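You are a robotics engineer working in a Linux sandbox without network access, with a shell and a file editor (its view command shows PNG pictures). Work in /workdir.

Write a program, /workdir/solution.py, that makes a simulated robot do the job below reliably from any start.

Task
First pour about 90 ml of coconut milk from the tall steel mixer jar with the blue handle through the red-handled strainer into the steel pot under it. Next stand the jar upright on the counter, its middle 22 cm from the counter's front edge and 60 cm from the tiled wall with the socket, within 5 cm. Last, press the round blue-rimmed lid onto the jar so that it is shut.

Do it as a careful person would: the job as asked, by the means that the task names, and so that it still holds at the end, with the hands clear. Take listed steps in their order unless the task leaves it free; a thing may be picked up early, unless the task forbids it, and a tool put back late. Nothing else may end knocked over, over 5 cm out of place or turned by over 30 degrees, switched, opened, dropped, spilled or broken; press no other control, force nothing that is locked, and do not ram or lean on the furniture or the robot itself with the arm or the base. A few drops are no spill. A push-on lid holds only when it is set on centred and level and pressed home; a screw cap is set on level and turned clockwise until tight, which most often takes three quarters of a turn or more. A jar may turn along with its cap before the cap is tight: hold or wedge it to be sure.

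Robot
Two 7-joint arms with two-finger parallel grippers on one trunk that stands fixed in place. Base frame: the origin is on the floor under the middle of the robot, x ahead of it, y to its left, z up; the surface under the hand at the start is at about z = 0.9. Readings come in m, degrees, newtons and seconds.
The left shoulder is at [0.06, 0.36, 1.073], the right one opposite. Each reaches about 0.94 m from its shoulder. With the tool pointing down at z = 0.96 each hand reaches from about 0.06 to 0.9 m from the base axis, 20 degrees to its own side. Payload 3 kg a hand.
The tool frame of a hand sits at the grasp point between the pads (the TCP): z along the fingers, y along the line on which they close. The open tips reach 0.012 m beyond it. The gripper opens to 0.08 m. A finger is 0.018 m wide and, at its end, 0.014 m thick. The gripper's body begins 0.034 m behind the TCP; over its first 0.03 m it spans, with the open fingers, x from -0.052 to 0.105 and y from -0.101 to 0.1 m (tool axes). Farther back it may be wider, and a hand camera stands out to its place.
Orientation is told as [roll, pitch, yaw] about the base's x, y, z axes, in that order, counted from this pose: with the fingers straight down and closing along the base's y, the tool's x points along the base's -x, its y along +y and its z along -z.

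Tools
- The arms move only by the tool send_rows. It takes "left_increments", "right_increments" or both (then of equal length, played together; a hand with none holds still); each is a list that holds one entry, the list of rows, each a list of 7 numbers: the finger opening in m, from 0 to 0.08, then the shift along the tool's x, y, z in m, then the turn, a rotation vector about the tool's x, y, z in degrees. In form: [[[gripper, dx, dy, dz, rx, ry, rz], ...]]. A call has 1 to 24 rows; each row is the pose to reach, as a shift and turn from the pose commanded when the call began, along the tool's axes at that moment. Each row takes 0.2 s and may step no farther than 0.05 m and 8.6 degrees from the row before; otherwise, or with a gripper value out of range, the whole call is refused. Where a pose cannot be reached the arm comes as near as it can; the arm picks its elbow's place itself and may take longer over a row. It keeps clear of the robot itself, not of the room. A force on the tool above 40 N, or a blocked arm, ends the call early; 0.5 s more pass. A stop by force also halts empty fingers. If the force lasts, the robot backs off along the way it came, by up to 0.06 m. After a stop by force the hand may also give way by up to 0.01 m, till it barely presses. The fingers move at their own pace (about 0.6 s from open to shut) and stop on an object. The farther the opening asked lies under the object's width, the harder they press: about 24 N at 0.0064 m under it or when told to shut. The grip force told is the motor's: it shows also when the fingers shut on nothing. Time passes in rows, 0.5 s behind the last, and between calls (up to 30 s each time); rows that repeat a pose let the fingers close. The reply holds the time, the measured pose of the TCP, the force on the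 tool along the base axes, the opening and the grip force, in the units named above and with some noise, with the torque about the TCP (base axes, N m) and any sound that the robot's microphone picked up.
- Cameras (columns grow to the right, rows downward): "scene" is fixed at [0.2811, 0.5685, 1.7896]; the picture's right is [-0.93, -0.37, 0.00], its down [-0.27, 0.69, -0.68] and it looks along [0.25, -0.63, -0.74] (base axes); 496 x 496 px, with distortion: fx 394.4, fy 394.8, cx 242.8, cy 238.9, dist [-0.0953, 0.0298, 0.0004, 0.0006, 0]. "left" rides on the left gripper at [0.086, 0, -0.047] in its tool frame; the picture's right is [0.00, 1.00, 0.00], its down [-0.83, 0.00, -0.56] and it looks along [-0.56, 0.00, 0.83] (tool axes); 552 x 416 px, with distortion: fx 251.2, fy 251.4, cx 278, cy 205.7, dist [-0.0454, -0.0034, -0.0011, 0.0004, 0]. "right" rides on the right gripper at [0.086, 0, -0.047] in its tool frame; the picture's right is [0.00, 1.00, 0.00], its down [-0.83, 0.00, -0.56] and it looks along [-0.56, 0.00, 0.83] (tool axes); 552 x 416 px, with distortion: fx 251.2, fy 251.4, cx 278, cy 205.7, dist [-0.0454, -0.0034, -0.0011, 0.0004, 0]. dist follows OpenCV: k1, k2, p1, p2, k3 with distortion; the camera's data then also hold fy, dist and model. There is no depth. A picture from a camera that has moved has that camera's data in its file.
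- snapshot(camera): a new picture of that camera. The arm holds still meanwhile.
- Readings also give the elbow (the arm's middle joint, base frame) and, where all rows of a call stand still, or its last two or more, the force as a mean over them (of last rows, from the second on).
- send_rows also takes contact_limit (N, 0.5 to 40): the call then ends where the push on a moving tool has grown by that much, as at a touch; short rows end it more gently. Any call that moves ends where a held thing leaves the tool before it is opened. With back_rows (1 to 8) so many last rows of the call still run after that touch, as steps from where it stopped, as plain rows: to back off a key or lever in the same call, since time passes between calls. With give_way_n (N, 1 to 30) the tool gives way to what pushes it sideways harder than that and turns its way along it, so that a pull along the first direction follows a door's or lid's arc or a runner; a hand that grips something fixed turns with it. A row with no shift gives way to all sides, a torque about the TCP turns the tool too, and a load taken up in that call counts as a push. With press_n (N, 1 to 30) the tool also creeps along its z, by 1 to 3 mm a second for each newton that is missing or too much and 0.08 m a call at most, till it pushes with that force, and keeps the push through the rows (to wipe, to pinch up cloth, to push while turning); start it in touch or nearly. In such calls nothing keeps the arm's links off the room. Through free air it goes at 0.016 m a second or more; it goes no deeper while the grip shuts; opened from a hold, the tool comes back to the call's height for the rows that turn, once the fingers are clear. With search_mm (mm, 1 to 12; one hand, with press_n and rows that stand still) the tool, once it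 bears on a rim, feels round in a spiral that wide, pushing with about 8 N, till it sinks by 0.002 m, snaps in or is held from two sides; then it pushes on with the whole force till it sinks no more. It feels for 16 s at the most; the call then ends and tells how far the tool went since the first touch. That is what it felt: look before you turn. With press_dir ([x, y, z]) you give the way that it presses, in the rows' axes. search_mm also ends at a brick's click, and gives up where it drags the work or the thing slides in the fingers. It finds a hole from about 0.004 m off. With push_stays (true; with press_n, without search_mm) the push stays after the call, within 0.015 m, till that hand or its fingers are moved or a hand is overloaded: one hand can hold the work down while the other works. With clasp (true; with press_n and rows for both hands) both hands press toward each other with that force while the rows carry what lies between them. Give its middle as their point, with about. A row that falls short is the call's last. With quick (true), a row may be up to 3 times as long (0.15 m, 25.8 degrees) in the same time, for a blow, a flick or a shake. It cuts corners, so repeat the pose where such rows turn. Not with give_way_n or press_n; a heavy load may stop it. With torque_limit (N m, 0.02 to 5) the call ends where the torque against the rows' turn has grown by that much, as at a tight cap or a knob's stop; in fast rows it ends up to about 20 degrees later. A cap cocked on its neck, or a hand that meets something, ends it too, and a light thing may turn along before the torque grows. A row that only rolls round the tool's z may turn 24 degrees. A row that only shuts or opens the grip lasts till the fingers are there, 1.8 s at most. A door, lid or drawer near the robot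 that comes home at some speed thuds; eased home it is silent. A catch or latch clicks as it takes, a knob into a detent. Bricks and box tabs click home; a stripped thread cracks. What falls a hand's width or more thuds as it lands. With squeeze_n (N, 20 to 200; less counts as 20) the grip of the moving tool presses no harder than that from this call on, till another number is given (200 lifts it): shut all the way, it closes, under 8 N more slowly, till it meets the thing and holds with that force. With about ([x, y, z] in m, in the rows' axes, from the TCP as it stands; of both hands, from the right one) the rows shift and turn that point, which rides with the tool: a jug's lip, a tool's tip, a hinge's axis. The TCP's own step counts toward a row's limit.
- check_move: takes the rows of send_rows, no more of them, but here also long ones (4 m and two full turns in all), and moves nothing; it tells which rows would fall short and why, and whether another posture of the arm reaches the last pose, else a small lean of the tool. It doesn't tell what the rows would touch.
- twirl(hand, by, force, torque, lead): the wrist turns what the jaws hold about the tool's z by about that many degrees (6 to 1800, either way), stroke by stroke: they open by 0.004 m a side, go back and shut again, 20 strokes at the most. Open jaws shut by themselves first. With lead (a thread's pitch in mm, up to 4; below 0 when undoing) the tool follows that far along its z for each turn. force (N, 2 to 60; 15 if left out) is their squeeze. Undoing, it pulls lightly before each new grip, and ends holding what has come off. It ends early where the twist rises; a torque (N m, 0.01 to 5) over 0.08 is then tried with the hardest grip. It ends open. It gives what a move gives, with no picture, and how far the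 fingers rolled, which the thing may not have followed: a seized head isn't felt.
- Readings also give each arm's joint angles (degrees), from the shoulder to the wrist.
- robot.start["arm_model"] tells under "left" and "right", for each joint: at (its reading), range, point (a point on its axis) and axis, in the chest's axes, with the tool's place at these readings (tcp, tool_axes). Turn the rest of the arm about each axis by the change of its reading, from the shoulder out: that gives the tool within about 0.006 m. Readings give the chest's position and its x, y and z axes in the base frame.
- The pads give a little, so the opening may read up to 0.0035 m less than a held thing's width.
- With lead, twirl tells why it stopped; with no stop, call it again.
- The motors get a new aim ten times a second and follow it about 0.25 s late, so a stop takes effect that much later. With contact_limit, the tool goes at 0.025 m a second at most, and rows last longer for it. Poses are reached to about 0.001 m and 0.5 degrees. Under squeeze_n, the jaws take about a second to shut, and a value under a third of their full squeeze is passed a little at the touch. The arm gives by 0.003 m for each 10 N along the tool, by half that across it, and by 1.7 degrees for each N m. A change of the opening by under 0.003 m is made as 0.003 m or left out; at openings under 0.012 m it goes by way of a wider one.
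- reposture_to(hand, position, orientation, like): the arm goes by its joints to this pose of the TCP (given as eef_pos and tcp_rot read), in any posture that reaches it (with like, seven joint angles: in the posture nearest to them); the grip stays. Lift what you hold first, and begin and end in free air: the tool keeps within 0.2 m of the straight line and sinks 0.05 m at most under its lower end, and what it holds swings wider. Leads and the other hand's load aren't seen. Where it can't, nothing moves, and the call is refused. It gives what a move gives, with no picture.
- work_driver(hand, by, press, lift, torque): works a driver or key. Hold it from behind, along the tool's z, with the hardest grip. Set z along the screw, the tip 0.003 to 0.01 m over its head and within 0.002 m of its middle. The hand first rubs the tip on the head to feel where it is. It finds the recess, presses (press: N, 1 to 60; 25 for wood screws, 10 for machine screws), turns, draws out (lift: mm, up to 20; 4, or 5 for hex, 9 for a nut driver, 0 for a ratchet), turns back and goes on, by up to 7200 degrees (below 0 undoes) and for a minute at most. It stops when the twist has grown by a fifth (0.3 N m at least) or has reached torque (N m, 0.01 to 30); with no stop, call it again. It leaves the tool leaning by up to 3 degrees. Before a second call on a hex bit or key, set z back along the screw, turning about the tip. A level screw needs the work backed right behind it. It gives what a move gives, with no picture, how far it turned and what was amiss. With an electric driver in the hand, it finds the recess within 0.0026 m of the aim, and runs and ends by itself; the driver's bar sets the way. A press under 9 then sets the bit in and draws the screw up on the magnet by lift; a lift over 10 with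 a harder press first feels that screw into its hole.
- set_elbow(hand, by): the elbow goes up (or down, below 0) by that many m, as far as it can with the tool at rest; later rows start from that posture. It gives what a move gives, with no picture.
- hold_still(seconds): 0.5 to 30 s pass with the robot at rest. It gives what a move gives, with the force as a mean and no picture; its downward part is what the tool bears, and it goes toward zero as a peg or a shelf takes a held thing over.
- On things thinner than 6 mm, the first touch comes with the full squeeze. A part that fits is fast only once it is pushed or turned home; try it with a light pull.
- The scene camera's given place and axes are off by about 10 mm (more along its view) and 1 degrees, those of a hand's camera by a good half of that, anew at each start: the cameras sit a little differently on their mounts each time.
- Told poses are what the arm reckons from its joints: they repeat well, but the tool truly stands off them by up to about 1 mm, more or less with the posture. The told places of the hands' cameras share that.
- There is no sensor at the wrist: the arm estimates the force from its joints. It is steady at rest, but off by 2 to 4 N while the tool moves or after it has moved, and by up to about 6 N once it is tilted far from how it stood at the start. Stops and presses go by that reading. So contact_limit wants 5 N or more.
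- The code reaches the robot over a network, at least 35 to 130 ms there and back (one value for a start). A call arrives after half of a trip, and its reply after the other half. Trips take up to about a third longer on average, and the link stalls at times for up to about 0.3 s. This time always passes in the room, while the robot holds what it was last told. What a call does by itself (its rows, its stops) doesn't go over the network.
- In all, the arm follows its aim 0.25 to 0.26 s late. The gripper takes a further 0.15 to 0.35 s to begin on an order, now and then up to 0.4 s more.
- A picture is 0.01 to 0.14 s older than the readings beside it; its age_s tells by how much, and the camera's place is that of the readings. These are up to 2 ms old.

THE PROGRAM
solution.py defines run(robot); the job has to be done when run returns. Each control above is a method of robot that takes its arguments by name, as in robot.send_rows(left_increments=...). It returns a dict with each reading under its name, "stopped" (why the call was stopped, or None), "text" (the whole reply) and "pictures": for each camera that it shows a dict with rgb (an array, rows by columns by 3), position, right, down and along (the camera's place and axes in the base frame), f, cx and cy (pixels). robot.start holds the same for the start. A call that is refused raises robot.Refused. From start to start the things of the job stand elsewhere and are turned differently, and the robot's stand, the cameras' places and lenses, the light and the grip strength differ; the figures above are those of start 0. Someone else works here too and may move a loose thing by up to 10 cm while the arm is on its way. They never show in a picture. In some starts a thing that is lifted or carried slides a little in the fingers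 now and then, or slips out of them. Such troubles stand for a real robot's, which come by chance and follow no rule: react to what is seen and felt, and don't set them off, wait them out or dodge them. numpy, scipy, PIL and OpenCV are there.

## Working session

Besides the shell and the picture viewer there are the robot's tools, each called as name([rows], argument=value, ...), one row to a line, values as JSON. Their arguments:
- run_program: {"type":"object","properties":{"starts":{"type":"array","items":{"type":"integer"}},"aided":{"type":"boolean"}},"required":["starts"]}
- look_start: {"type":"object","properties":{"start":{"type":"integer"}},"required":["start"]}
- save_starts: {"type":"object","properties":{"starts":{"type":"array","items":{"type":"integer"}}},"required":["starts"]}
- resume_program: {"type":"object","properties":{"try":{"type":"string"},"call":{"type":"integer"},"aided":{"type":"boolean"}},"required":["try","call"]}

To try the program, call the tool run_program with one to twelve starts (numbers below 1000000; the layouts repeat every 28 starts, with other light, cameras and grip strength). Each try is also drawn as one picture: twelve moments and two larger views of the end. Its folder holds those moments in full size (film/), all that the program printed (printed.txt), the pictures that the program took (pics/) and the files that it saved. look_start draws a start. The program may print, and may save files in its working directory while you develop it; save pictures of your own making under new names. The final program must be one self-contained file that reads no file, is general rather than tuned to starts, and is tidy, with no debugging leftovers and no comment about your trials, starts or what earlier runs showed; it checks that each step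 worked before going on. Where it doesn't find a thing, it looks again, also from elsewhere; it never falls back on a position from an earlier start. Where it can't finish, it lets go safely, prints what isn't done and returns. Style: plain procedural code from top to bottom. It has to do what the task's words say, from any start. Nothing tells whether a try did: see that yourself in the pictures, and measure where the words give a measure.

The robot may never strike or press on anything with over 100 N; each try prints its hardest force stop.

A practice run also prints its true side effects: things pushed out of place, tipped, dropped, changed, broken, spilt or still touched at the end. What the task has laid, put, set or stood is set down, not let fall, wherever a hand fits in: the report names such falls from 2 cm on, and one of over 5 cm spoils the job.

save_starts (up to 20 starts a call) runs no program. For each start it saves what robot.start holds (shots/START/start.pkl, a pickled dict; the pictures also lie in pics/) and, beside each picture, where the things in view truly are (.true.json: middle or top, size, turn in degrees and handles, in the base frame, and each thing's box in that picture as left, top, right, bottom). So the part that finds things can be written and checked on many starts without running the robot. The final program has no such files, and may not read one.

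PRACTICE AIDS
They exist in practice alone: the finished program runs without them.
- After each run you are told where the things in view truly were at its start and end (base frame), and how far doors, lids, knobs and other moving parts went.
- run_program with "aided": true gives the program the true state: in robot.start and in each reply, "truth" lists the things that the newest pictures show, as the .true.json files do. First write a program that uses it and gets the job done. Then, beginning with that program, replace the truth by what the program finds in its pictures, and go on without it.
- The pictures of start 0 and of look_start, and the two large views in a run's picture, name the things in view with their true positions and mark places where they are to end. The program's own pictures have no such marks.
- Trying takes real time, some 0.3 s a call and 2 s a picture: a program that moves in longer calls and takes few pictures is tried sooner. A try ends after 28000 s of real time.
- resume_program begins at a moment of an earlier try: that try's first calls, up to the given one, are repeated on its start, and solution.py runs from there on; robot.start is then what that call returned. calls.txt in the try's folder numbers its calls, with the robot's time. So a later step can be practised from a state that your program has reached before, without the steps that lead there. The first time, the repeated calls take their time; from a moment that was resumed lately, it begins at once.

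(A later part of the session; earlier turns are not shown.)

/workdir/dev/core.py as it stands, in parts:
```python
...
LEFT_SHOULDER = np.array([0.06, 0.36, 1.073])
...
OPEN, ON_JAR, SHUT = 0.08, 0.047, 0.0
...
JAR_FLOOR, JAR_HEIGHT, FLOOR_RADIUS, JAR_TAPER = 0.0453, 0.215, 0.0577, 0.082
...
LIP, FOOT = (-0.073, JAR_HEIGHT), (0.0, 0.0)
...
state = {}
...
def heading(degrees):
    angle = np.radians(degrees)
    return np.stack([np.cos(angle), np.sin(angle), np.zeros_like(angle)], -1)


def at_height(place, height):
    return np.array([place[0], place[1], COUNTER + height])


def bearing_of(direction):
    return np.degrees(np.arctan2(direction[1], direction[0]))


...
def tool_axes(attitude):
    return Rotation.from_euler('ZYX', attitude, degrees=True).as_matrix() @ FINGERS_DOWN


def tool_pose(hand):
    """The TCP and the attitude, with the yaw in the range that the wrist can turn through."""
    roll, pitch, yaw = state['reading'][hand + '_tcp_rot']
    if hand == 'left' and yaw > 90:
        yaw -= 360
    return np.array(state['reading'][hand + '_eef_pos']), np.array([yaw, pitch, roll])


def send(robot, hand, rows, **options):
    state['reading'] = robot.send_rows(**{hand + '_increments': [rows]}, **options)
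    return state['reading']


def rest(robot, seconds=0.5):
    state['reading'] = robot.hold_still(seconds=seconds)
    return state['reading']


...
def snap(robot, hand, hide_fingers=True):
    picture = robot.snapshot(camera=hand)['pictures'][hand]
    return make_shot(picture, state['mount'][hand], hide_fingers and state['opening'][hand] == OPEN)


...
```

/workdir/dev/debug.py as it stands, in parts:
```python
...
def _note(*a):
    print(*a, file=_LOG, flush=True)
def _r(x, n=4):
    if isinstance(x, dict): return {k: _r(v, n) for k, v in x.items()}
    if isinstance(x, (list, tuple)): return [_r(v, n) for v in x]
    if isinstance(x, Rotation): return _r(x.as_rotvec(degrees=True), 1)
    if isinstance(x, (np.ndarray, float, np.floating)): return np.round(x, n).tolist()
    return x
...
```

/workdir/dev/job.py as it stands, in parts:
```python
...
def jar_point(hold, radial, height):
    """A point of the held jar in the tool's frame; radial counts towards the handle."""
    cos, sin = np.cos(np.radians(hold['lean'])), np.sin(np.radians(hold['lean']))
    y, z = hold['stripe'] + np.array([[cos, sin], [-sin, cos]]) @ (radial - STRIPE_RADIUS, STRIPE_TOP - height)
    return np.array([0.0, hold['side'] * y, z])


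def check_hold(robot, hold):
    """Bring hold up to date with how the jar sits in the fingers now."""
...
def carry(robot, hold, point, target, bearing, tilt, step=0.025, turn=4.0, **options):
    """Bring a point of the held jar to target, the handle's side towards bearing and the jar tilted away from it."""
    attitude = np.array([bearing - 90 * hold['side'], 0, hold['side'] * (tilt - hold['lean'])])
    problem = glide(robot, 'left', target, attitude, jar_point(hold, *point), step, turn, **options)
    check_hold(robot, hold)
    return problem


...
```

```bash
cd /workdir; grep -v "^.* find\|fit_rim" runs/020_start13/log.txt | cut -c1-200; echo; tail -c 1500 runs/020_start2/calls.txt | head -5; ls runs/020_start2 runs/020_start2/film
```

```text
8 park_by_wall [[0.3768, -0.6887, 0.9], [-0.0084, -1.0, 0.0]]
32 measure_jar ({'rim': [0.4175, 0.00178, 1.1135], 'bearing': 251.16347, 'level': 0.05792}, [-3.1, -0.5, 1.3, 7.1, 2.5, 4.6])
66 read_stripe (-0.39, [15.6, -3.0], 0.0801, [-198.7, 0.1, 0.2])
70 read_stripe (0.13, [19.0, -1.5], 0.0574, [-198.9, -0.1, 0.3])
70 take_jar {'side': 1, 'bearing': -108.8365, 'upright': -0.1935, 'lean': 0.321, 'stripe': [0.019, -0.0015]}
71 read_stripe (0.5, [18.9, -1.5], 0.0574, [-198.8, -0.2, -0.4])
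78 read_stripe (0.47, [18.7, -1.5], 0.0574, [-104.8, 0.1, 29.0])
80 read_stripe (0.45, [18.7, -1.5], 0.0574, [-104.8, -0.1, 29.4])
83 read_stripe (0.39, [18.8, -1.5], 0.057, [-104.8, 0.0, 66.3])
85 read_stripe (0.38, [18.7, -1.5], 0.057, [-105.0, 0.0, 70.6])
87 read_stripe (0.4, [18.7, -1.5], 0.057, [-104.5, -0.2, 72.4])
88 read_stripe (0.4, [18.7, -1.5], 0.057, [-104.5, -0.2, 72.4])
92 read_stripe (0.44, [18.7, -1.5], 0.0574, [-104.4, 0.0, 75.5])
95 read_stripe (0.47, [18.7, -1.5], 0.0574, [-104.3, -0.1, 76.8])
97 read_stripe (0.46, [18.7, -1.5], 0.0574, [-104.3, -0.1, 76.8])
99 read_stripe (0.48, [18.7, -1.5], 0.0574, [-104.3, 0.0, 76.9])
101 read_stripe (0.46, [18.7, -1.5], 0.0574, [-104.3, -0.1, 77.4])
106 read_stripe (0.45, [18.7, -1.5], 0.0574, [-104.3, -0.2, 77.4])
110 read_stripe (0.45, [18.7, -1.5], 0.0574, [-104.3, -0.1, 77.4])
115 read_stripe (0.44, [18.7, -1.5], 0.0574, [-104.3, -0.1, 77.4])
115 tilt_to (True, 'goal 77.85 got 78.04', {'side': 1, 'bearing': -108.837, 'upright': -0.193, 'lean': 0.637, 'stripe': [0.019, -0.001]}, [23.3, 31.0, -16.2, 88.4, -22.1, -17.8, -61.7])
116 read_stripe (0.38, [18.8, -1.5], 0.057, [-105.0, 0.3, 72.7])
120 read_stripe (0.37, [18.8, -1.5], 0.0574, [-104.8, -0.2, 69.6])
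123 read_stripe (-0.18, [18.8, 1.5], 0.057, [-104.4, 0.0, 67.4])
126 read_stripe (-0.14, [18.7, 1.5], 0.057, [-105.1, 0.0, 30.5])
126 pour True
133 read_stripe (2.84, [18.4, 2.0], 0.0567, [-49.9, 0.5, -0.3])
136 read_stripe (2.82, [18.4, 2.0], 0.0567, [-49.6, -0.5, -2.7])
139 send ("stopped in row 11 (left hand): the force on the tool changed by as much as was asked; the commanded pose now lies on the row's line, as far along as the tool got", None, [0.4963, -0.0364, 1
139 read_stripe (2.82, [18.4, 2.0], 0.0567, [-50.0, 0.1, -3.2])
139 put_jar None
161 measure_jar ({'rim': [0.42517, -0.09644, 1.1135], 'bearing': 39.68064, 'level': 0.05619}, [-3.1, 0.2, 1.3, 10.8, 2.8, 4.8])
185 read_stripe (0.22, [15.8, -3.0], 0.0798, [-50.2, 0.0, -0.2])
189 read_stripe (0.17, [18.9, -2.0], 0.0574, [-50.3, 0.0, -0.1])
189 take_jar {'side': 1, 'bearing': 39.6806, 'upright': 0.0234, 'lean': 0.1436, 'stripe': [0.0189, -0.002]}
190 read_stripe (0.3, [18.8, -2.0], 0.0574, [-50.4, 0.0, -0.1])
196 read_stripe (0.17, [18.6, -2.0], 0.0574, [-104.5, -0.4, 29.6])
198 read_stripe (0.17, [18.6, -2.0], 0.0574, [-104.4, 0.1, 29.7])
202 read_stripe (0.07, [18.7, -2.0], 0.0574, [-104.7, -0.1, 67.7])
205 read_stripe (0.13, [18.7, -2.0], 0.0574, [-105.2, -0.1, 70.0])
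206 read_stripe (0.13, [18.7, -2.0], 0.0574, [-104.7, 0.3, 73.2])
207 read_stripe (0.13, [18.7, -2.0], 0.0574, [-104.7, 0.3, 73.2])
211 read_stripe (0.24, [18.6, -2.0], 0.0574, [-104.7, 0.3, 76.0])
215 read_stripe (0.27, [18.6, -2.0], 0.0574, [-104.7, 0.3, 77.9])
217 read_stripe (0.25, [18.6, -2.0], 0.0574, [-104.7, 0.3, 77.9])
219 read_stripe (0.26, [18.6, -2.0], 0.0574, [-104.7, 0.0, 78.4])
224 read_stripe (0.25, [18.6, -2.0], 0.0574, [-104.7, 0.0, 78.5])
228 read_stripe (0.25, [18.6, -2.0], 0.0574, [-104.7, 0.0, 78.5])
233 read_stripe (0.24, [18.6, -2.0], 0.0574, [-104.7, 0.0, 78.5])
233 tilt_to (True, 'goal 78.65 got 78.72', {'side': 1, 'bearing': 39.681, 'upright': 0.023, 'lean': 0.217, 'stripe': [0.019, -0.002]}, [13.7, 30.2, 2.0, 90.4, 2.8, -19.2, -93.5])
234 read_stripe (0.13, [18.7, -2.0], 0.0574, [-104.8, 0.2, 73.2])
238 read_stripe (0.12, [18.7, -2.0], 0.0574, [-104.8, -0.2, 70.0])
241 read_stripe (-0.32, [18.6, 2.5], 0.057, [-104.7, 0.3, 67.2])
244 read_stripe (-0.26, [18.5, 2.5], 0.057, [-104.6, -0.2, 31.5])
244 pour True
251 read_stripe (0.08, [18.6, 2.5], 0.057, [-50.2, 0.2, 0.3])
253 read_stripe (0.09, [18.7, 2.5], 0.057, [-50.0, -0.1, 0.0])
255 send ("stopped in row 10 (left hand): the force on the tool changed by as much as was asked; the commanded pose now lies on the row's line, as far along as the tool got", None, [0.4963, -0.036, 1.
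255 read_stripe (0.15, [18.7, 2.5], 0.057, [-50.1, 0.0, -0.4])
255 put_jar None
279 measure_jar ({'rim': [0.42534, -0.09668, 1.1135], 'bearing': 39.7154, 'level': 0.05408}, [-3.1, -0.1, 1.2, 8.7, 1.8, 6.3])
303 read_stripe (0.0, [15.4, -2.0], 0.0801, [-50.1, 0.0, -0.1])
307 read_stripe (2.4, [18.5, 24.0], 0.0549, [-50.1, 0.0, -0.3])
307 take_jar {'side': 1, 'bearing': 39.7154, 'upright': -0.0962, 'lean': 2.4926, 'stripe': [0.0185, 0.024]}
309 read_stripe (2.51, [18.4, 24.0], 0.0549, [-50.4, 0.2, -1.9])
311 send ('stopped in row 8 (left hand): the held thing left the tool; the commanded pose is now the measured one', 'thud', [0.5471, 0.0387, 1.2523], 0.0469, [])
311 pour RAISED Slipped('the jar has left the fingers')

ows
294 400.7 s hold_still
295 400.8 s snapshot
296 403.8 s send_rows
297 404.9 s hold_still
runs/020_start2:
calls.txt
film
film.png
log.txt
pics
printed.txt
solution.py

runs/020_start2/film:
00_0s.png
01_28s.png
02_55s.png
03_73s.png
04_97s.png
05_129s.png
06_169s.png
07_211s.png
08_270s.png
09_319s.png
10_396s.png
11_484s.png
```

```bash
cd /workdir; for s in 4 9 10 16 19 21; do echo == $s; grep "read_stripe\|take_jar\|RAISED\|left the\|pour\|measure_jar" runs/020_start$s/log.txt | awk '{ if ($2=="read_stripe") { z=$5; if (z!=last) printf "%s:%s%s(%s) ", $1,$3,z,$(NF); last=z } else print "\n" substr($0,1,130) }'; done
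```

```text
== 4

29 measure_jar ({'rim': [0.4462, -0.00827, 1.1135], 'bearing': 202.54592, 'level': 0.05949}, [4.1, -1.0, 5.1, -13.3, -8.9, 8.3])
58:(0.36,-2.0],(-0.1])) 62:(4.06,0.0],(-0.2])) 
62 take_jar {'side': -1, 'bearing': -157.4541, 'upright': 0.4566, 'lean': 3.6024, 'stripe': [0.0178, 0.0]}
63:(4.33,-0.5],(3.9])) 67:(4.91,0.0],(3.6])) 
94 measure_jar ({'rim': [0.44709, -0.0088, 1.1135], 'bearing': 249.11187, 'level': 0.05926}, [4.2, -1.4, 5.2, -13.8, -9.1, 10.1])
122:(-0.19,-4.0],(0.1])) 127:(3.28,-2.0],(0.4])) 
127 take_jar {'side': 1, 'bearing': -110.8881, 'upright': -0.0895, 'lean': 3.3711, 'stripe': [0.0186, -0.002]}
135:(4.19,3.0],(25.2])) 141:(3.19,3.5],(63.3])) 146:(2.47,4.0],(69.5])) 184:(2.11,4.5],(27.7])) 
184 pour True

218 measure_jar ({'rim': [0.42294, -0.09715, 1.1135], 'bearing': 39.35292, 'level': 0.05904}, [4.4, -1.0, 5.1, -11.8, -9.9, 7.4])
241:(-0.34,-2.5],(0.1])) 245:(2.98,-0.5],(0.5])) 
245 take_jar {'side': 1, 'bearing': 39.3529, 'upright': -0.2425, 'lean': 3.2196, 'stripe': [0.0191, -0.0005]}
252:(3.75,0.0],(25.9])) 260:(-0.1,8.0],(66.7])) 
297 pour True
304:(2.51,8.5],(-0.3])) 
333 measure_jar ({'rim': [0.42352, -0.0976, 1.1135], 'bearing': 40.12751, 'level': 0.05612}, [4.2, -1.0, 5.1, -12.4, -9.2, 7.7])
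357:(-0.05,-2.5],(-0.1])) 361:(2.57,-1.0],(0.1])) 
361 take_jar {'side': 1, 'bearing': 40.1275, 'upright': -0.1511, 'lean': 2.7244, 'stripe': [0.0191, -0.001]}
362:(3.13,-0.5],(-2.9])) 376:(2.3,0.0],(67.4])) 414:(0.69,3.0],(28.5])) 
414 pour True
422:(2.2,3.5],(-1.1])) 426:(2.88,3.0],(-3.3])) 
449 measure_jar ({'rim': [0.42296, -0.09724, 1.1135], 'bearing': 39.47558, 'level': 0.05502}, [4.0, -1.1, 5.4, -13.6, -8.3, 9.4])
== 9

30 measure_jar ({'rim': [0.4285, 0.00531, 1.1135], 'bearing': 189.57958, 'level': 0.05916}, [0.0, 3.5, 3.9, 0.2, 3.4, 2.1])
57:(0.37,-1.5],(0.0])) 61:(1.2,0.0],(-0.2])) 
61 take_jar {'side': -1, 'bearing': -170.4204, 'upright': 0.3722, 'lean': 0.83, 'stripe': [0.0195, 0.0]}

95 measure_jar ({'rim': [0.42803, 0.00522, 1.1135], 'bearing': 249.58798, 'level': 0.05886}, [0.4, 3.5, 3.8, 0.1, 1.8, 1.2])
123:(-0.34,-2.5],(0.0])) 127:(0.3,-0.5],(-0.1])) 
127 take_jar {'side': 1, 'bearing': -110.412, 'upright': -0.3418, 'lean': 0.6382, 'stripe': [0.019, -0.0005]}

185 pour True

219 measure_jar ({'rim': [0.41935, -0.10273, 1.1135], 'bearing': 40.0274, 'level': 0.0563}, [0.2, 3.5, 3.8, 0.6, 3.4, -0.6])
243:(-0.01,-2.0],(-0.2])) 247:(0.48,-1.0],(0.2])) 
247 take_jar {'side': 1, 'bearing': 40.0274, 'upright': -0.2099, 'lean': 0.6882, 'stripe': [0.019, -0.001]}
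254:(0.66,-0.5],(29.3])) 
302 pour True

335 measure_jar ({'rim': [0.41914, -0.10223, 1.1135], 'bearing': 40.08041, 'level': 0.05546}, [0.4, 3.7, 3.9, 1.9, 2.9, 1.4])
359:(0.04,-2.5],(-0.2])) 363:(0.47,-1.0],(0.1])) 
363 take_jar {'side': 1, 'bearing': 40.0804, 'upright': -0.161, 'lean': 0.6279, 'stripe': [0.0191, -0.001]}
376:(0.48,-1.5],(66.7])) 382:(0.48,-1.0],(72.1])) 
420 pour True

455 measure_jar ({'rim': [0.4187, -0.10298, 1.1135], 'bearing': 39.9718, 'level': 0.05396}, [0.3, 3.9, 3.9, 2.6, 3.0, 0.7])
== 10

29 measure_jar ({'rim': [0.44451, 0.03736, 1.1135], 'bearing': 267.9223, 'level': 0.05904}, [2.5, 0.7, -11.6, 8.4, -5.8, 3.3])
60:(-0.48,-1.5],(0.3])) 64:(1.51,0.5],(0.5])) 
64 take_jar {'side': 1, 'bearing': -92.0777, 'upright': -0.1801, 'lean': 1.6926, 'stripe': [0.0188, 0.0005]}
66:(2.52,1.0],(-1.7])) 76:(2.37,0.5],(64.1])) 88:(2.47,1.0],(74.1])) 90:(2.47,0.5],(74.3])) 92:(2.48,1.0],(75.1])) 97:(2.48,0.5],(75.1])) 116:(2.49,1.0],(27.8])) 
116 pour True
122:(2.55,0.5],(-2.7])) 
149 measure_jar ({'rim': [0.47023, -0.05609, 1.1135], 'bearing': 40.23795, 'level': 0.05787}, [2.3, 0.5, -11.6, 8.3, -4.7, 2.2])
172:(0.01,-0.5],(-0.1])) 177:(1.86,0.5],(-0.3])) 
177 take_jar {'side': 1, 'bearing': 40.2379, 'upright': -0.0903, 'lean': 1.9513, 'stripe': [0.0186, 0.0005]}
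178:(2.35,1.0],(-2.0])) 222:(2.06,1.5],(70.4])) 
232 pour True
241:(2.21,1.0],(-2.4])) 
265 measure_jar ({'rim': [0.4695, -0.05561, 1.1135], 'bearing': 40.19658, 'level': 0.05554}, [1.8, 1.1, -11.8, 9.1, -3.2, 2.8])
288:(0.01,-3.0],(0.1])) 292:(1.32,-1.5],(-0.2])) 
292 take_jar {'side': 1, 'bearing': 40.1966, 'upright': 0.1146, 'lean': 1.2097, 'stripe': [0.0184, -0.0015]}
310:(1.67,-1.0],(71.0])) 311:(1.66,-1.5],(71.2])) 314:(1.68,-1.0],(74.0])) 
349 pour True

383 measure_jar ({'rim': [0.47004, -0.05511, 1.1135], 'bearing': 40.25676, 'level': 0.05505}, [1.9, 1.1, -12.0, 10.2, -4.4, 2.2])
== 16

29 measure_jar ({'rim': [0.40844, 0.03558, 1.1135], 'bearing': 288.80822, 'level': 0.05984}, [-1.4, -3.2, -4.3, 3.8, -2.5, -6.2])
59:(-0.15,-4.0],(0.0])) 63:(0.71,-2.5],(0.4])) 
63 take_jar {'side': 1, 'bearing': -71.1918, 'upright': -0.1519, 'lean': 0.8569, 'stripe': [0.0192, -0.0025]}
69:(1.43,-2.0],(28.1])) 74:(1.34,-2.5],(64.7])) 90:(1.55,-2.0],(75.5])) 94:(1.54,-2.5],(75.5])) 99:(1.57,-2.0],(75.5])) 
115 pour True
121:(1.66,-2.5],(-2.1])) 123:(1.59,-2.0],(-1.4])) 126:(1.58,-2.5],(-1.8])) 
147 measure_jar ({'rim': [0.42374, -0.04756, 1.1135], 'bearing': 39.13609, 'level': 0.05883}, [-1.6, -3.3, -4.3, 3.2, -1.4, -5.7])
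171:(0.04,-1.5],(0.0])) 175:(0.76,0.0],(0.3])) 
175 take_jar {'side': 1, 'bearing': 39.1361, 'upright': 0.0403, 'lean': 0.7237, 'stripe': [0.0193, 0.0]}
176:(1.1,0.5],(-1.0])) 
229 pour True

262 measure_jar ({'rim': [0.42264, -0.04785, 1.1135], 'bearing': 40.04102, 'level': 0.05595}, [-1.6, -3.4, -4.3, 2.3, -1.6, -3.7])
285:(0.17,-2.5],(-0.1])) 289:(0.73,-1.0],(0.0])) 
289 take_jar {'side': 1, 'bearing': 40.041, 'upright': 0.071, 'lean': 0.6571, 'stripe': [0.0192, -0.001]}
291:(0.96,-0.5],(-0.7])) 344:(0.69,0.0],(29.4])) 
344 pour True
349:(0.9,-0.5],(-0.3])) 
376 measure_jar ({'rim': [0.42409, -0.04844, 1.1135], 'bearing': 39.97123, 'level': 0.05491}, [-1.6, -3.5, -4.3, 2.0, -1.6, -6.2])
== 19

30 measure_jar ({'rim': [0.40399, -0.09997, 1.1135], 'bearing': -0.09078, 'level': 0.05828}, [5.1, -2.0, -3.5, -4.2, 6.6, -7.0])
58:(0.1,-3.0],(0.1])) 63:(3.27,-1.5],(0.2])) 
63 take_jar {'side': 1, 'bearing': -0.0908, 'upright': 0.199, 'lean': 3.0755, 'stripe': [0.0176, -0.0015]}
64:(4.6,-1.0],(-3.2])) 75:(3.86,-0.5],(63.5])) 78:(3.54,0.0],(66.1])) 
116 pour True

152 measure_jar ({'rim': [0.42465, -0.21129, 1.1135], 'bearing': 40.19591, 'level': 0.05716}, [5.1, -1.4, -3.0, -0.3, 6.9, -8.9])
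179:(0.13,-3.0],(0.0])) 183:(3.16,-1.5],(0.2])) 
183 take_jar {'side': 1, 'bearing': 40.1959, 'upright': 0.1294, 'lean': 3.0345, 'stripe': [0.0178, -0.0015]}
197:(3.47,-1.0],(63.2])) 202:(2.97,-0.5],(70.2])) 242:(2.87,0.0],(27.6])) 
242 pour True
250:(3.07,-0.5],(-2.7])) 
280 measure_jar ({'rim': [0.42425, -0.21267, 1.1135], 'bearing': 40.84274, 'level': 0.05418}, [5.0, -1.8, -3.9, -2.9, 6.0, -10.5])
305:(-0.36,-3.5],(0.3])) 309:(1.97,-1.5],(0.5])) 
309 take_jar {'side': 1, 'bearing': 40.8427, 'upright': -0.0585, 'lean': 2.0287, 'stripe': [0.018, -0.0015]}
311:(3.05,-1.0],(-1.2])) 327:(2.4,-0.5],(67.4])) 
370 pour True

404 measure_jar ({'rim': [0.42446, -0.21233, 1.1135], 'bearing': 40.47026, 'level': 0.0541}, [5.1, -1.8, -3.8, -3.3, 6.6, -10.8])
== 21

29 measure_jar ({'rim': [0.38292, 0.0652, 1.1135], 'bearing': 12.15447, 'level': 0.05953}, [4.8, -9.6, 1.0, -4.2, 2.2, 3.4])
57:(0.26,-2.5],(-0.4])) 61:(0.55,-1.0],(-0.3])) 
61 take_jar {'side': 1, 'bearing': 12.1545, 'upright': -0.1392, 'lean': 0.693, 'stripe': [0.0199, -0.001]}
109:(1.16,-0.5],(71.0])) 112:(1.16,-1.0],(67.9])) 
120 pour True

152 measure_jar ({'rim': [0.41901, -0.0507, 1.1135], 'bearing': 39.74774, 'level': 0.05717}, [4.7, -9.8, 1.0, -7.5, 2.1, 2.8])
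178:(-0.19,-2.0],(0.0])) 182:(0.92,-0.5],(0.2])) 
182 take_jar {'side': 1, 'bearing': 39.7477, 'upright': -0.1855, 'lean': 1.1067, 'stripe': [0.0197, -0.0005]}
235:(0.91,0.0],(66.2])) 
239 pour True
249:(1.43,-0.5],(-1.8])) 
271 measure_jar ({'rim': [0.41943, -0.05089, 1.1135], 'bearing': 40.6714, 'level': 0.05715}, [5.0, -10.4, 1.4, -8.7, 0.7, 3.1])
296:(0.02,-2.5],(-0.3])) 301:(0.6,-0.5],(0.1])) 
301 take_jar {'side': 1, 'bearing': 40.6714, 'upright': -0.2771, 'lean': 0.8782, 'stripe': [0.02, -0.0005]}
352:(0.57,0.0],(66.3])) 
355 pour True
364:(0.79,-0.5],(-1.2])) 
389 measure_jar ({'rim': [0.41818, -0.05157, 1.1135], 'bearing': 40.04081, 'level': 0.05465}, [4.9, -9.7, 1.4, -6.2, 1.7, 4.5])

483 measure_jar ({'rim': [0.41863, -0.05142, 1.1135], 'bearing': 39.67659, 'level': 0.05506}, [5.0, -10.1, 1.4, -7.4, 1.5, 2.8])

570 measure_jar ({'rim': [0.41865, -0.05165, 1.1135], 'bearing': 39.59306, 'level': 0.05472}, [5.2, -10.2, 1.5, -7.3, 0.2, 2.7])

656 measure_jar ({'rim': [0.41878, -0.05151, 1.1135], 'bearing': 39.57373, 'level': 0.05473}, [4.9, -9.8, 1.4, -6.3, 1.4, 2.2])
```

```bash
cd /workdir; sed -n 1,70p runs/020_start2/calls.txt | awk '{printf "%s | ", $0} END {print ""}' | cut -c1-2500; cat dev/kin.py
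```

```text
1 1.4 s send_rows | 2 2.8 s send_rows | 3 3.9 s hold_still | 4 4.0 s snapshot | 5 6.8 s send_rows | 6 7.9 s hold_still | 7 8.2 s snapshot | 8 9.6 s send_rows | 9 11.4 s send_rows | 10 12.5 s hold_still | 11 12.6 s snapshot | 12 14.8 s send_rows | 13 15.9 s hold_still | 14 16.1 s snapshot | 15 20.1 s send_rows | 16 21.3 s send_rows | 17 22.4 s hold_still | 18 22.6 s snapshot | 19 23.8 s send_rows | 20 24.9 s hold_still | 21 25.0 s snapshot | 22 28.0 s send_rows | 23 29.1 s hold_still | 24 29.2 s snapshot | 25 30.5 s send_rows | 26 31.6 s hold_still | 27 31.7 s snapshot | 28 35.8 s send_rows | 29 39.8 s send_rows | 30 41.0 s hold_still | 31 41.0 s snapshot | 32 43.8 s send_rows | 33 44.9 s hold_still | 34 45.0 s snapshot | 35 47.4 s send_rows | 36 48.5 s hold_still | 37 48.6 s snapshot | 38 50.3 s send_rows | 39 51.1 s send_rows | 40 54.5 s send_rows | 41 57.8 s send_rows | 42 58.9 s hold_still | 43 59.0 s snapshot | 44 60.2 s send_rows | 45 62.8 s send_rows | 46 63.9 s hold_still | 47 64.0 s snapshot | 48 66.0 s send_rows | 49 68.1 s send_rows | 50 68.2 s snapshot | 51 69.6 s send_rows | 52 69.7 s snapshot | 53 72.9 s send_rows | 54 75.9 s send_rows | 55 76.0 s snapshot | 56 77.2 s hold_still | 57 77.3 s snapshot | 58 78.2 s send_rows | 59 78.3 s snapshot | 60 81.8 s send_rows | 61 81.9 s snapshot | 62 84.9 s send_rows | 63 85.0 s snapshot | 64 87.0 s send_rows | 65 87.1 s snapshot | 66 88.3 s hold_still | 67 88.4 s snapshot | 68 91.0 s send_rows | 69 92.1 s hold_still | 70 92.2 s snapshot | 
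import numpy as np, pickle
from scipy.spatial.transform import Rotation as Rot
from scipy.optimize import least_squares
ST = pickle.load(open('/workdir/shots/0/start.pkl','rb'))
M = ST['arm_model']; CH = np.array([0,0,1.073])
def rot(a, t):
    K = np.array([[0,-a[2],a[1]],[a[2],0,-a[0]],[-a[1],a[0],0]])
    return np.eye(3)+np.sin(t)*K+(1-np.cos(t))*K@K
def fk(hand,q):
    m=M[hand]; R=np.eye(3); t=np.zeros(3); pts=[]; axs=[]
    for a,p,at,qi in zip(m['axis'],m['point'],m['at'],q):
        a=np.array(a)/np.linalg.norm(a); p=np.array(p)
        pts.append(R@p+t+CH); axs.append(R@a)
        Q=rot(a,np.radians(qi-at)); t=R@(p-Q@p)+t; R=R@Q
    return R@np.array(m['tcp'])+t+CH, R@np.array(m['tool_axes']).T, np.array(pts), np.array(axs)
def ik(hand,p,R,q0,it=60,margin=3,pull=None):
    lo,hi=np.array(M[hand]['range']).T; lo=lo+margin; hi=hi-margin
    q=np.array(q0,float)
    for i in range(it):
        pp,RR,pts,axs=fk(hand,q)
        e=np.r_[p-pp,0.3*Rot.from_matrix(R@RR.T).as_rotvec()]
        if np.linalg.norm(e)<2e-4: break
        J=np.r_[np.cross(axs,pp-pts).T,0.3*axs.T]
        free=np.ones(7)
        for _ in range(2):
            Jf=J*free
            dq=np.degrees(Jf.T@np.linalg.solve(Jf@Jf.T+2e-4*np.eye(6),e))
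            free=free*~(((q<=lo)&(dq<0))|((q>=hi)&(dq>0)))
        dq*=min(1,15/np.abs(dq).max())
        q=np.clip(q+dq,lo,hi)
    return q,np.linalg.norm(e)
if __name__=='__main__':
    print(fk('right',[21.3, 17.9, 16.6, 67.0, 18.1, 122.2, 44.7])[:2])
    print(fk('right',[3.9, -11.2, -2.9, 101.8, 1.3, 120.2, 0.5]))
```

View /workdir/runs/020_start2/film.png

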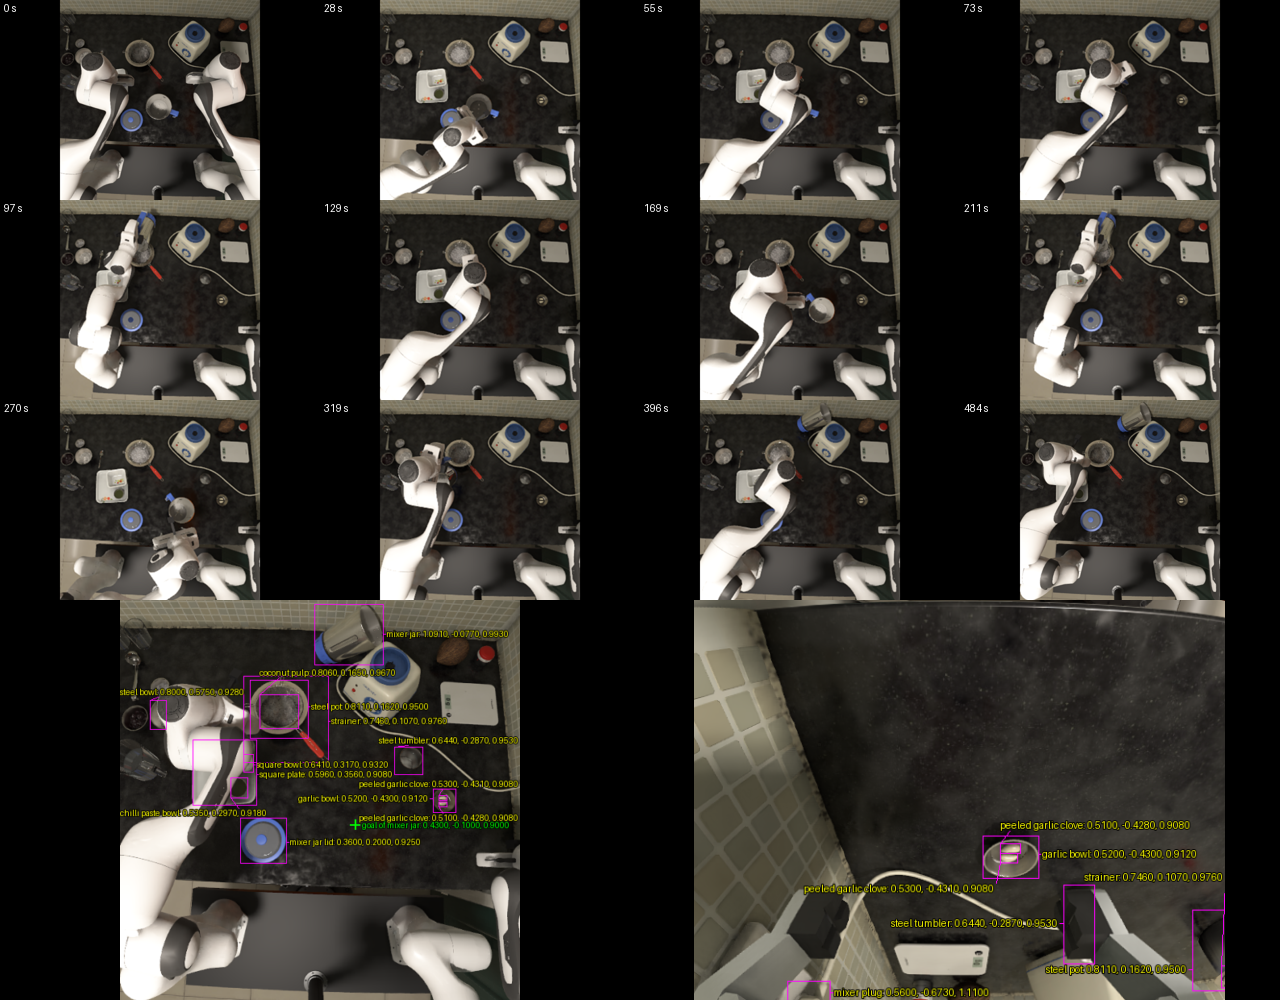

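```bash
cd /workdir; cat > dev/x1.py <<'EOF'


def run(robot):
    state.update(reading=robot.start, opening={'left': ON_JAR, 'right': OPEN}, mount={'left': np.zeros(6), 'right': np.zeros(6)})
    rest(robot, 1.0)
    position, attitude = tool_pose('left')
    shot, back = snap(robot, 'left', False), tool_axes(attitude).T
    state['camera on tool'] = {'place': back @ (shot['place'] - position), 'axes': back @ shot['axes']}
    def show(tag):
        r = state['reading']
        _note(tag, r['t'], 'F', r['left_finger_force'], r['left_opening'], r['left_contact_force'], r['left_wrist_torque'], r['left_joint angles'], _r(tool_pose('left')[1], 1))
    show('held')
    for opening, opts in ((0.047, {}), (0.04, {}), (0.0, {}), (0.0, {'squeeze_n': 100}), (0.0, {'squeeze_n': 200}), (0.047, {})):
        send(robot, 'left', [[opening, 0, 0, 0, 0, 0, 0]] * 8, **opts); show((opening, opts))
    hold = {'side': 1, 'bearing': -108.5663, 'upright': -0.2018, 'lean': 1.0592, 'stripe': np.array([0.0195, 0.0005])}
    check_hold(robot, hold)
    pot = np.array([0.812, 0.16, 1.0])
    onset = 76.8; steep = 69.8
    sag = JAR_HEIGHT * np.cos(np.radians(steep + 4))
    bearing = bearing_of(pot - LEFT_SHOULDER)
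    st = [(at_height(pot - back * heading(bearing), height), bearing, tilt) for back, height, tilt in (
            (0.36, 0.325, 30), (0.2, 0.17 + sag, steep - 2), (0.018, 0.14 + sag, steep), (0.018, 0.11 + sag, onset - 4))]
    position, attitude = tool_pose('left')
    prev = (position + tool_axes(attitude) @ jar_point(hold, *LIP), hold['bearing'], 0)
    for k, s in enumerate(st + st[2::-1]):
        n = 8 if k != 3 and k != 4 else 2
        for i in range(1, n + 1):
            f = i / n
            carry(robot, hold, LIP, *[a + f * (b - a) for a, b in zip(prev, s)], step=0.008, turn=1.5)
            show((k, i))
        prev = s
EOF
cat dev/core.py dev/job.py dev/job2.py dev/debug.py dev/x1.py > solution.py
```

```text
(no output)
```

resume_program(try="020_start2", call=52, aided=true)

```text
start 2: the program ran to its end; ended at 171 s after 97 calls; force stops 0; side effects: jar is still touched; picture: runs/021_start2/film.png
truly, at the start (base frame, m): mixer jar middle [0.429, -0.006, 1.008], turned -109.0 degrees; steel pot middle [0.813, 0.161, 0.95], turned -90.0 degrees; black granite counter top [0.7, 0.1, 0.9], turned -90.0 degrees; steel tumbler middle [0.644, -0.287, 0.953], turned -90.0 degrees; chilli paste bowl middle [0.535, 0.297, 0.918], turned -90.0 degrees; square bowl middle [0.641, 0.317, 0.932], turned -78.0 degrees; mixer jar lid middle [0.36, 0.2, 0.925], turned -90.0 degrees; square plate middle [0.596, 0.356, 0.908], turned -85.0 degrees; strainer middle [0.747, 0.106, 0.976], turned -139.0 degrees; mixer speed dial middle [0.824, -0.156, 0.989], turned to -0.0 degrees (shut 0.0, open 105.0); peeled garlic clove middle [0.51, -0.428, 0.908]; garlic bowl middle [0.52, -0.43, 0.912], turned -90.0 degrees; peeled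 garlic clove middle [0.53, -0.431, 0.908]; coconut pulp middle [0.811, 0.16, 0.967]; mixer coupler middle [0.928, -0.202, 1.084], turned to -0.0 degrees (shut 0.0, open 360.0); mixer cord middle [0.797, -0.323, 0.918]
truly, at the end (base frame, m): mixer jar middle [0.591, 0.219, 1.19], turned -15.0 degrees; steel pot middle [0.813, 0.161, 0.95], turned -90.0 degrees; black granite counter top [0.7, 0.1, 0.9], turned -90.0 degrees; mixer plug middle [0.56, -0.673, 1.11], turned -180.0 degrees; peeled garlic clove middle [0.51, -0.428, 0.908]; garlic bowl middle [0.52, -0.43, 0.912], turned -90.0 degrees; peeled garlic clove middle [0.53, -0.431, 0.908]; strainer middle [0.747, 0.106, 0.976], turned -139.0 degrees; square bowl middle [0.641, 0.317, 0.932], turned -78.0 degrees; coconut pulp middle [0.811, 0.16, 0.967]; chilli paste bowl middle [0.535, 0.297, 0.918], turned -90.0 degrees; square plate middle [0.596, 0.356, 0.908], turned -85.0 degrees; steel tumbler middle [0.644, -0.287, 0.953], turned -90.0 degrees
truly, parts that move: mixer speed dial turns from 0 (shut) to 105 (open) degrees: -0 at the start, -0 to -0 on the way, -0 at the end; mixer coupler turns from 0 (shut) to 360 (open) degrees: -0 at the start, -0 to -0 on the way, -0 at the end; socket switch turns from -8 (shut) to 8 (open) degrees: 8 at the start, 8 to 8 on the way, 8 at the end; mixer reset button slides from 0 (shut) to 3 (open) mm: -0 at the start, -0 to -0 on the way, -0 at the end
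```

```bash
cd /workdir; awk '{ if ($2=="read_stripe") printf "%s %s %s ", $3,$4,$5; else print }' runs/021_start2/log.txt | cut -c1-230
```

```text
held 71.3 F 32.3 0.0571 [-0.2, 0.5, -7.5] [-0.58, 0.21, 0.13] [7.0, -1.4, 43.8, 99.7, 0.1, 82.1, -147.6] [-198.4, -0.2, -1.2]
(0.047, {}) 73.6 F 33.1 0.0571 [-0.1, 0.5, -7.4] [-0.59, 0.22, 0.12] [7.0, -1.4, 43.8, 99.7, 0.1, 82.1, -147.6] [-198.4, -0.2, -1.2]
(0.04, {}) 75.8 F 33.0 0.0571 [-0.1, 0.6, -7.5] [-0.61, 0.23, 0.13] [7.0, -1.4, 43.8, 99.7, 0.1, 82.1, -147.6] [-198.4, -0.2, -1.2]
(0.0, {}) 78.0 F 33.0 0.0571 [-0.1, 0.6, -7.5] [-0.61, 0.23, 0.13] [7.0, -1.4, 43.8, 99.7, 0.1, 82.1, -147.6] [-198.4, -0.2, -1.2]
(0.0, {'squeeze_n': 100}) 80.3 F 33.3 0.0571 [-0.2, 0.6, -7.6] [-0.61, 0.23, 0.12] [7.0, -1.4, 43.8, 99.7, 0.1, 82.1, -147.6] [-198.4, -0.2, -1.2]
(0.0, {'squeeze_n': 200}) 82.5 F 32.4 0.0571 [-0.1, 0.5, -7.5] [-0.6, 0.22, 0.13] [7.0, -1.4, 43.8, 99.7, 0.1, 82.1, -147.6] [-198.4, -0.2, -1.2]
(0.047, {}) 84.7 F 33.3 0.0571 [-0.1, 0.5, -7.5] [-0.59, 0.24, 0.12] [7.0, -1.4, 43.8, 99.7, 0.1, 82.1, -147.6] [-198.4, -0.2, -1.2]
(2.06, [19.6, 9.0], (2.0, [19.6, 9.0], (0, 1) 87.1 F 33.5 0.0571 [-0.8, 0.7, -8.4] [-0.63, 0.12, 0.1] [5.4, -0.1, 41.9, 97.8, 0.9, 81.2, -140.1] [-187.3, 0.4, 1.3]
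(2.12, [19.5, 8.5], (0, 2) 89.6 F 32.9 0.0571 [1.3, -0.8, -8.7] [-0.46, 0.16, 0.07] [3.1, -0.2, 39.3, 97.0, 3.8, 79.3, -133.0] [-174.8, -0.1, 5.3]
(2.03, [19.6, 9.0], (0, 3) 92.0 F 32.9 0.0571 [-0.9, -0.3, -7.6] [-0.45, -0.28, 0.05] [0.9, -0.8, 36.6, 97.0, 6.0, 76.6, -127.1] [-163.6, -0.2, 8.9]
(4.86, [19.2, 15.5], (0, 4) 94.5 F 32.3 0.0566 [-0.2, 0.2, -8.7] [-0.33, -0.14, 0.03] [-1.6, -3.3, 33.6, 99.0, 8.4, 72.7, -121.3] [-151.8, 0.1, 12.8]
(4.83, [19.1, 15.5], (0, 5) 97.0 F 32.4 0.0566 [-1.0, -0.4, -5.8] [-0.19, -0.3, -0.01] [-3.9, -3.8, 31.1, 97.4, 7.7, 73.1, -114.0] [-139.9, -0.1, 14.0]
(4.9, [19.0, 15.5], (0, 6) 99.5 F 31.9 0.0566 [-0.4, 0.7, -6.9] [-0.36, -0.13, -0.07] [-6.3, -6.8, 28.1, 100.1, 8.2, 69.5, -108.0] [-128.3, 0.2, 17.2]
(4.98, [19.0, 15.5], (0, 7) 102.2 F 31.7 0.0566 [-0.6, -1.1, -9.6] [0.05, -0.26, 0.03] [-14.7, -10.8, 30.5, 103.8, 10.3, 64.8, -102.7] [-116.4, -0.2, 21.3]
(5.0, [18.9, 15.5], (0, 8) 104.8 F 32.6 0.0566 [-0.6, -1.5, -9.0] [0.03, -0.21, 0.02] [-17.1, -14.2, 27.8, 106.9, 9.2, 61.4, -96.4] [-105.1, 0.1, 24.5]
(4.89, [18.9, 15.5], (1, 1) 106.6 F 31.3 0.0566 [0.1, -0.7, -9.5] [0.01, 0.05, 0.0] [-16.8, -14.4, 27.9, 109.3, 9.8, 54.3, -96.7] [-105.1, 0.2, 29.4]
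(4.78, [19.1, 15.5], (1, 2) 108.3 F 31.9 0.0566 [-0.2, 0.0, -7.6] [-0.16, 0.1, -0.04] [-16.5, -14.3, 28.0, 111.7, 10.5, 46.6, -96.6] [-104.6, 0.0, 34.7]
(4.75, [19.1, 15.5], (1, 3) 110.1 F 32.4 0.0566 [-0.4, -0.2, -8.6] [0.05, 0.07, -0.08] [-15.9, -13.8, 27.9, 113.4, 11.5, 40.2, -97.8] [-105.1, -0.1, 38.8]
(4.74, [19.1, 15.5], (1, 4) 111.8 F 31.8 0.0566 [0.2, -0.8, -9.6] [0.01, 0.22, -0.02] [-15.7, -13.2, 28.3, 116.0, 11.9, 31.9, -97.7] [-104.6, 0.0, 44.2]
(4.7, [19.1, 15.5], (1, 5) 113.6 F 31.8 0.0566 [1.4, -0.4, -9.4] [-0.01, 0.25, -0.03] [-14.9, -12.4, 28.2, 117.9, 13.0, 24.7, -99.1] [-105.0, 0.2, 48.7]
(4.63, [19.1, 15.5], (1, 6) 115.6 F 31.5 0.0566 [1.1, -0.8, -10.4] [-0.01, 0.35, -0.03] [-13.9, -10.9, 28.1, 119.8, 14.4, 16.8, -100.4] [-105.0, -0.1, 53.4]
(4.54, [19.1, 16.0], (1, 7) 117.4 F 31.9 0.0566 [0.4, -1.2, -10.0] [0.14, 0.39, 0.07] [-12.6, -9.1, 27.7, 121.2, 16.3, 9.0, -102.3] [-104.9, -0.4, 58.1]
(4.36, [19.1, 16.0], (1, 8) 119.2 F 31.9 0.0566 [0.5, -0.5, -8.6] [0.17, 0.62, -0.05] [-10.3, -6.8, 26.8, 122.7, 18.8, 0.3, -105.6] [-105.0, 0.2, 63.2]
(4.33, [19.1, 16.0], (2, 1) 121.7 F 31.6 0.0566 [1.1, 0.6, -10.3] [-0.04, 0.47, -0.14] [-14.7, -2.6, 30.4, 119.1, 9.1, -0.3, -97.6] [-105.0, 0.0, 63.4]
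(4.32, [19.1, 16.0], (2, 2) 124.0 F 31.4 0.0566 [0.7, -0.5, -8.8] [0.12, 0.59, -0.13] [-16.1, 1.8, 30.4, 115.4, -6.2, -1.1, -84.8] [-104.9, -0.1, 64.0]
(4.3, [19.1, 16.0], (2, 3) 125.5 F 31.6 0.0566 [1.7, -1.3, -10.3] [0.13, 0.5, -0.07] [-16.3, 6.8, 29.5, 110.0, -23.1, 0.0, -70.8] [-104.8, 0.2, 64.0]
(0.47, [19.4, 20.0], (2, 4) 126.9 F 30.8 0.0564 [1.2, -1.0, -9.5] [0.19, 0.44, -0.06] [-12.2, 11.0, 25.7, 104.8, -27.9, 1.2, -67.0] [-104.7, -0.1, 64.2]
(0.45, [19.4, 20.0], (2, 5) 129.6 F 30.3 0.0564 [1.3, -1.0, -11.5] [0.11, 0.24, -0.09] [-1.3, 14.7, 12.6, 100.7, -37.9, -4.2, -56.7] [-105.0, 0.1, 68.5]
(0.41, [19.4, 20.0], (2, 6) 130.9 F 31.1 0.0564 [0.0, -0.5, -11.1] [0.21, 0.31, -0.08] [-0.2, 19.1, 12.3, 95.1, -37.8, -2.9, -57.2] [-104.9, 0.0, 68.7]
(0.43, [19.4, 20.0], (2, 7) 133.1 F 30.9 0.0564 [0.7, -0.4, -11.8] [0.01, 0.27, -0.11] [0.6, 23.3, 12.2, 89.8, -37.6, -1.8, -57.9] [-104.9, -0.1, 68.9]
(0.41, [19.4, 20.0], (2, 8) 134.6 F 30.4 0.0564 [0.4, -2.1, -9.7] [0.2, 0.46, -0.01] [0.3, 27.8, 13.9, 83.8, -36.7, 0.3, -60.0] [-104.9, -0.1, 68.9]
(0.44, [19.4, 20.0], (3, 1) 135.9 F 30.2 0.0564 [1.5, -1.4, -11.3] [0.16, 0.48, -0.09] [6.1, 27.4, 5.3, 85.9, -39.7, -4.8, -54.0] [-104.9, 0.0, 70.7]
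(0.48, [19.4, 20.0], (3, 2) 137.4 F 30.9 0.0564 [0.9, -1.3, -10.7] [0.19, 0.45, -0.03] [13.5, 27.8, -5.3, 87.5, -40.8, -10.1, -49.2] [-104.9, 0.1, 72.2]
(0.45, [19.4, 20.0], (4, 1) 138.8 F 30.9 0.0564 [1.0, -1.3, -10.8] [0.13, 0.41, -0.12] [7.5, 27.6, 3.2, 85.7, -40.5, -5.7, -52.5] [-104.8, 0.0, 71.2]
(0.43, [19.4, 20.0], (4, 2) 140.9 F 31.0 0.0564 [1.3, -1.5, -11.2] [0.27, 0.52, 0.11] [0.7, 28.0, 13.5, 83.3, -37.7, 0.7, -59.0] [-104.7, 0.1, 68.8]
(0.41, [19.4, 20.0], (5, 1) 142.2 F 30.6 0.0564 [0.6, 0.0, -9.5] [0.24, 0.45, -0.15] [-0.9, 23.5, 13.9, 89.8, -38.1, -1.9, -58.2] [-105.2, -0.1, 69.0]
(0.43, [19.4, 20.0], (5, 2) 143.9 F 31.1 0.0564 [1.7, -0.2, -9.9] [0.13, 0.5, -0.17] [0.4, 19.0, 11.5, 95.2, -39.0, -3.0, -55.7] [-104.7, 0.0, 68.7]
(0.46, [19.4, 20.0], (5, 3) 146.2 F 30.2 0.0564 [2.0, 0.4, -9.3] [0.16, 0.46, -0.17] [-1.3, 14.6, 12.6, 100.5, -38.6, -3.7, -55.8] [-104.8, 0.1, 68.3]
(0.42, [19.4, 20.0], (5, 4) 148.3 F 30.9 0.0564 [1.5, 0.2, -8.1] [0.21, 0.64, -0.15] [-2.0, 10.8, 12.5, 105.3, -38.8, -5.1, -55.1] [-104.7, 0.1, 68.3]
(0.42, [19.4, 20.0], (5, 5) 150.0 F 30.8 0.0564 [0.8, -0.4, -10.3] [0.06, 0.36, -0.11] [-10.7, 6.9, 21.7, 110.7, -33.6, -5.6, -60.4] [-105.1, -0.1, 67.8]
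(0.43, [19.4, 20.0], (5, 6) 152.2 F 31.1 0.0564 [1.6, 0.0, -9.7] [0.15, 0.49, -0.13] [-21.9, 2.6, 33.2, 116.3, -24.9, -6.8, -67.9] [-105.0, -0.1, 67.8]
(0.39, [19.4, 20.0], (5, 7) 153.9 F 30.8 0.0564 [1.2, -0.6, -9.5] [0.05, 0.51, -0.13] [-31.6, -3.3, 50.9, 119.5, 35.2, -5.6, -121.0] [-104.8, 0.1, 67.4]
(0.41, [19.4, 20.0], (5, 8) 155.3 F 30.2 0.0564 [0.8, -1.0, -9.8] [0.14, 0.54, -0.14] [-21.9, -6.4, 42.7, 120.9, 49.6, -4.9, -133.3] [-104.8, 0.0, 67.4]
(0.39, [19.4, 20.0], (6, 1) 157.3 F 30.8 0.0564 [0.5, -0.5, -9.8] [0.14, 0.37, -0.15] [-30.4, -11.5, 47.2, 121.6, 39.5, 4.8, -121.3] [-105.2, -0.2, 62.5]
(0.39, [19.4, 20.0], (6, 2) 159.2 F 31.1 0.0564 [1.3, -0.2, -9.8] [0.17, 0.39, -0.11] [-34.3, -15.1, 48.3, 121.1, 34.8, 13.0, -115.6] [-104.8, 0.2, 57.6]
(0.4, [19.4, 20.0], (6, 3) 161.7 F 30.8 0.0564 [-0.6, -0.6, -9.8] [0.09, 0.26, -0.11] [-37.7, -17.8, 49.7, 119.6, 33.4, 21.2, -113.2] [-104.9, 0.0, 52.9]
(0.41, [19.4, 20.0], (6, 4) 163.5 F 31.3 0.0564 [-0.3, -0.6, -9.2] [0.07, 0.23, -0.04] [-38.1, -20.1, 48.0, 118.3, 31.6, 29.2, -111.3] [-104.9, -0.1, 48.2]
(0.37, [19.5, 20.0], (6, 5) 165.3 F 30.8 0.0564 [0.5, 0.1, -7.5] [0.08, 0.3, -0.17] [-38.6, -21.4, 47.2, 116.7, 29.4, 35.9, -109.6] [-104.9, 0.2, 44.0]
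(0.31, [19.5, 20.0], (6, 6) 167.0 F 31.1 0.0564 [-0.1, -0.5, -7.5] [-0.01, 0.3, 0.01] [-38.8, -22.3, 45.9, 114.8, 27.2, 44.1, -107.9] [-105.0, 0.0, 38.6]
(0.43, [19.3, 20.0], (6, 7) 168.8 F 30.4 0.0564 [1.3, -1.2, -8.2] [0.07, 0.12, 0.02] [-40.6, -23.2, 46.4, 113.0, 26.9, 50.7, -107.5] [-105.0, -0.4, 34.4]
(0.61, [19.2, 20.0], (6, 8) 170.5 F 30.8 0.0564 [-0.9, -0.9, -8.7] [-0.07, -0.08, -0.01] [-41.0, -23.5, 45.8, 110.7, 24.1, 58.1, -105.8] [-104.6, 0.2, 29.1]
```

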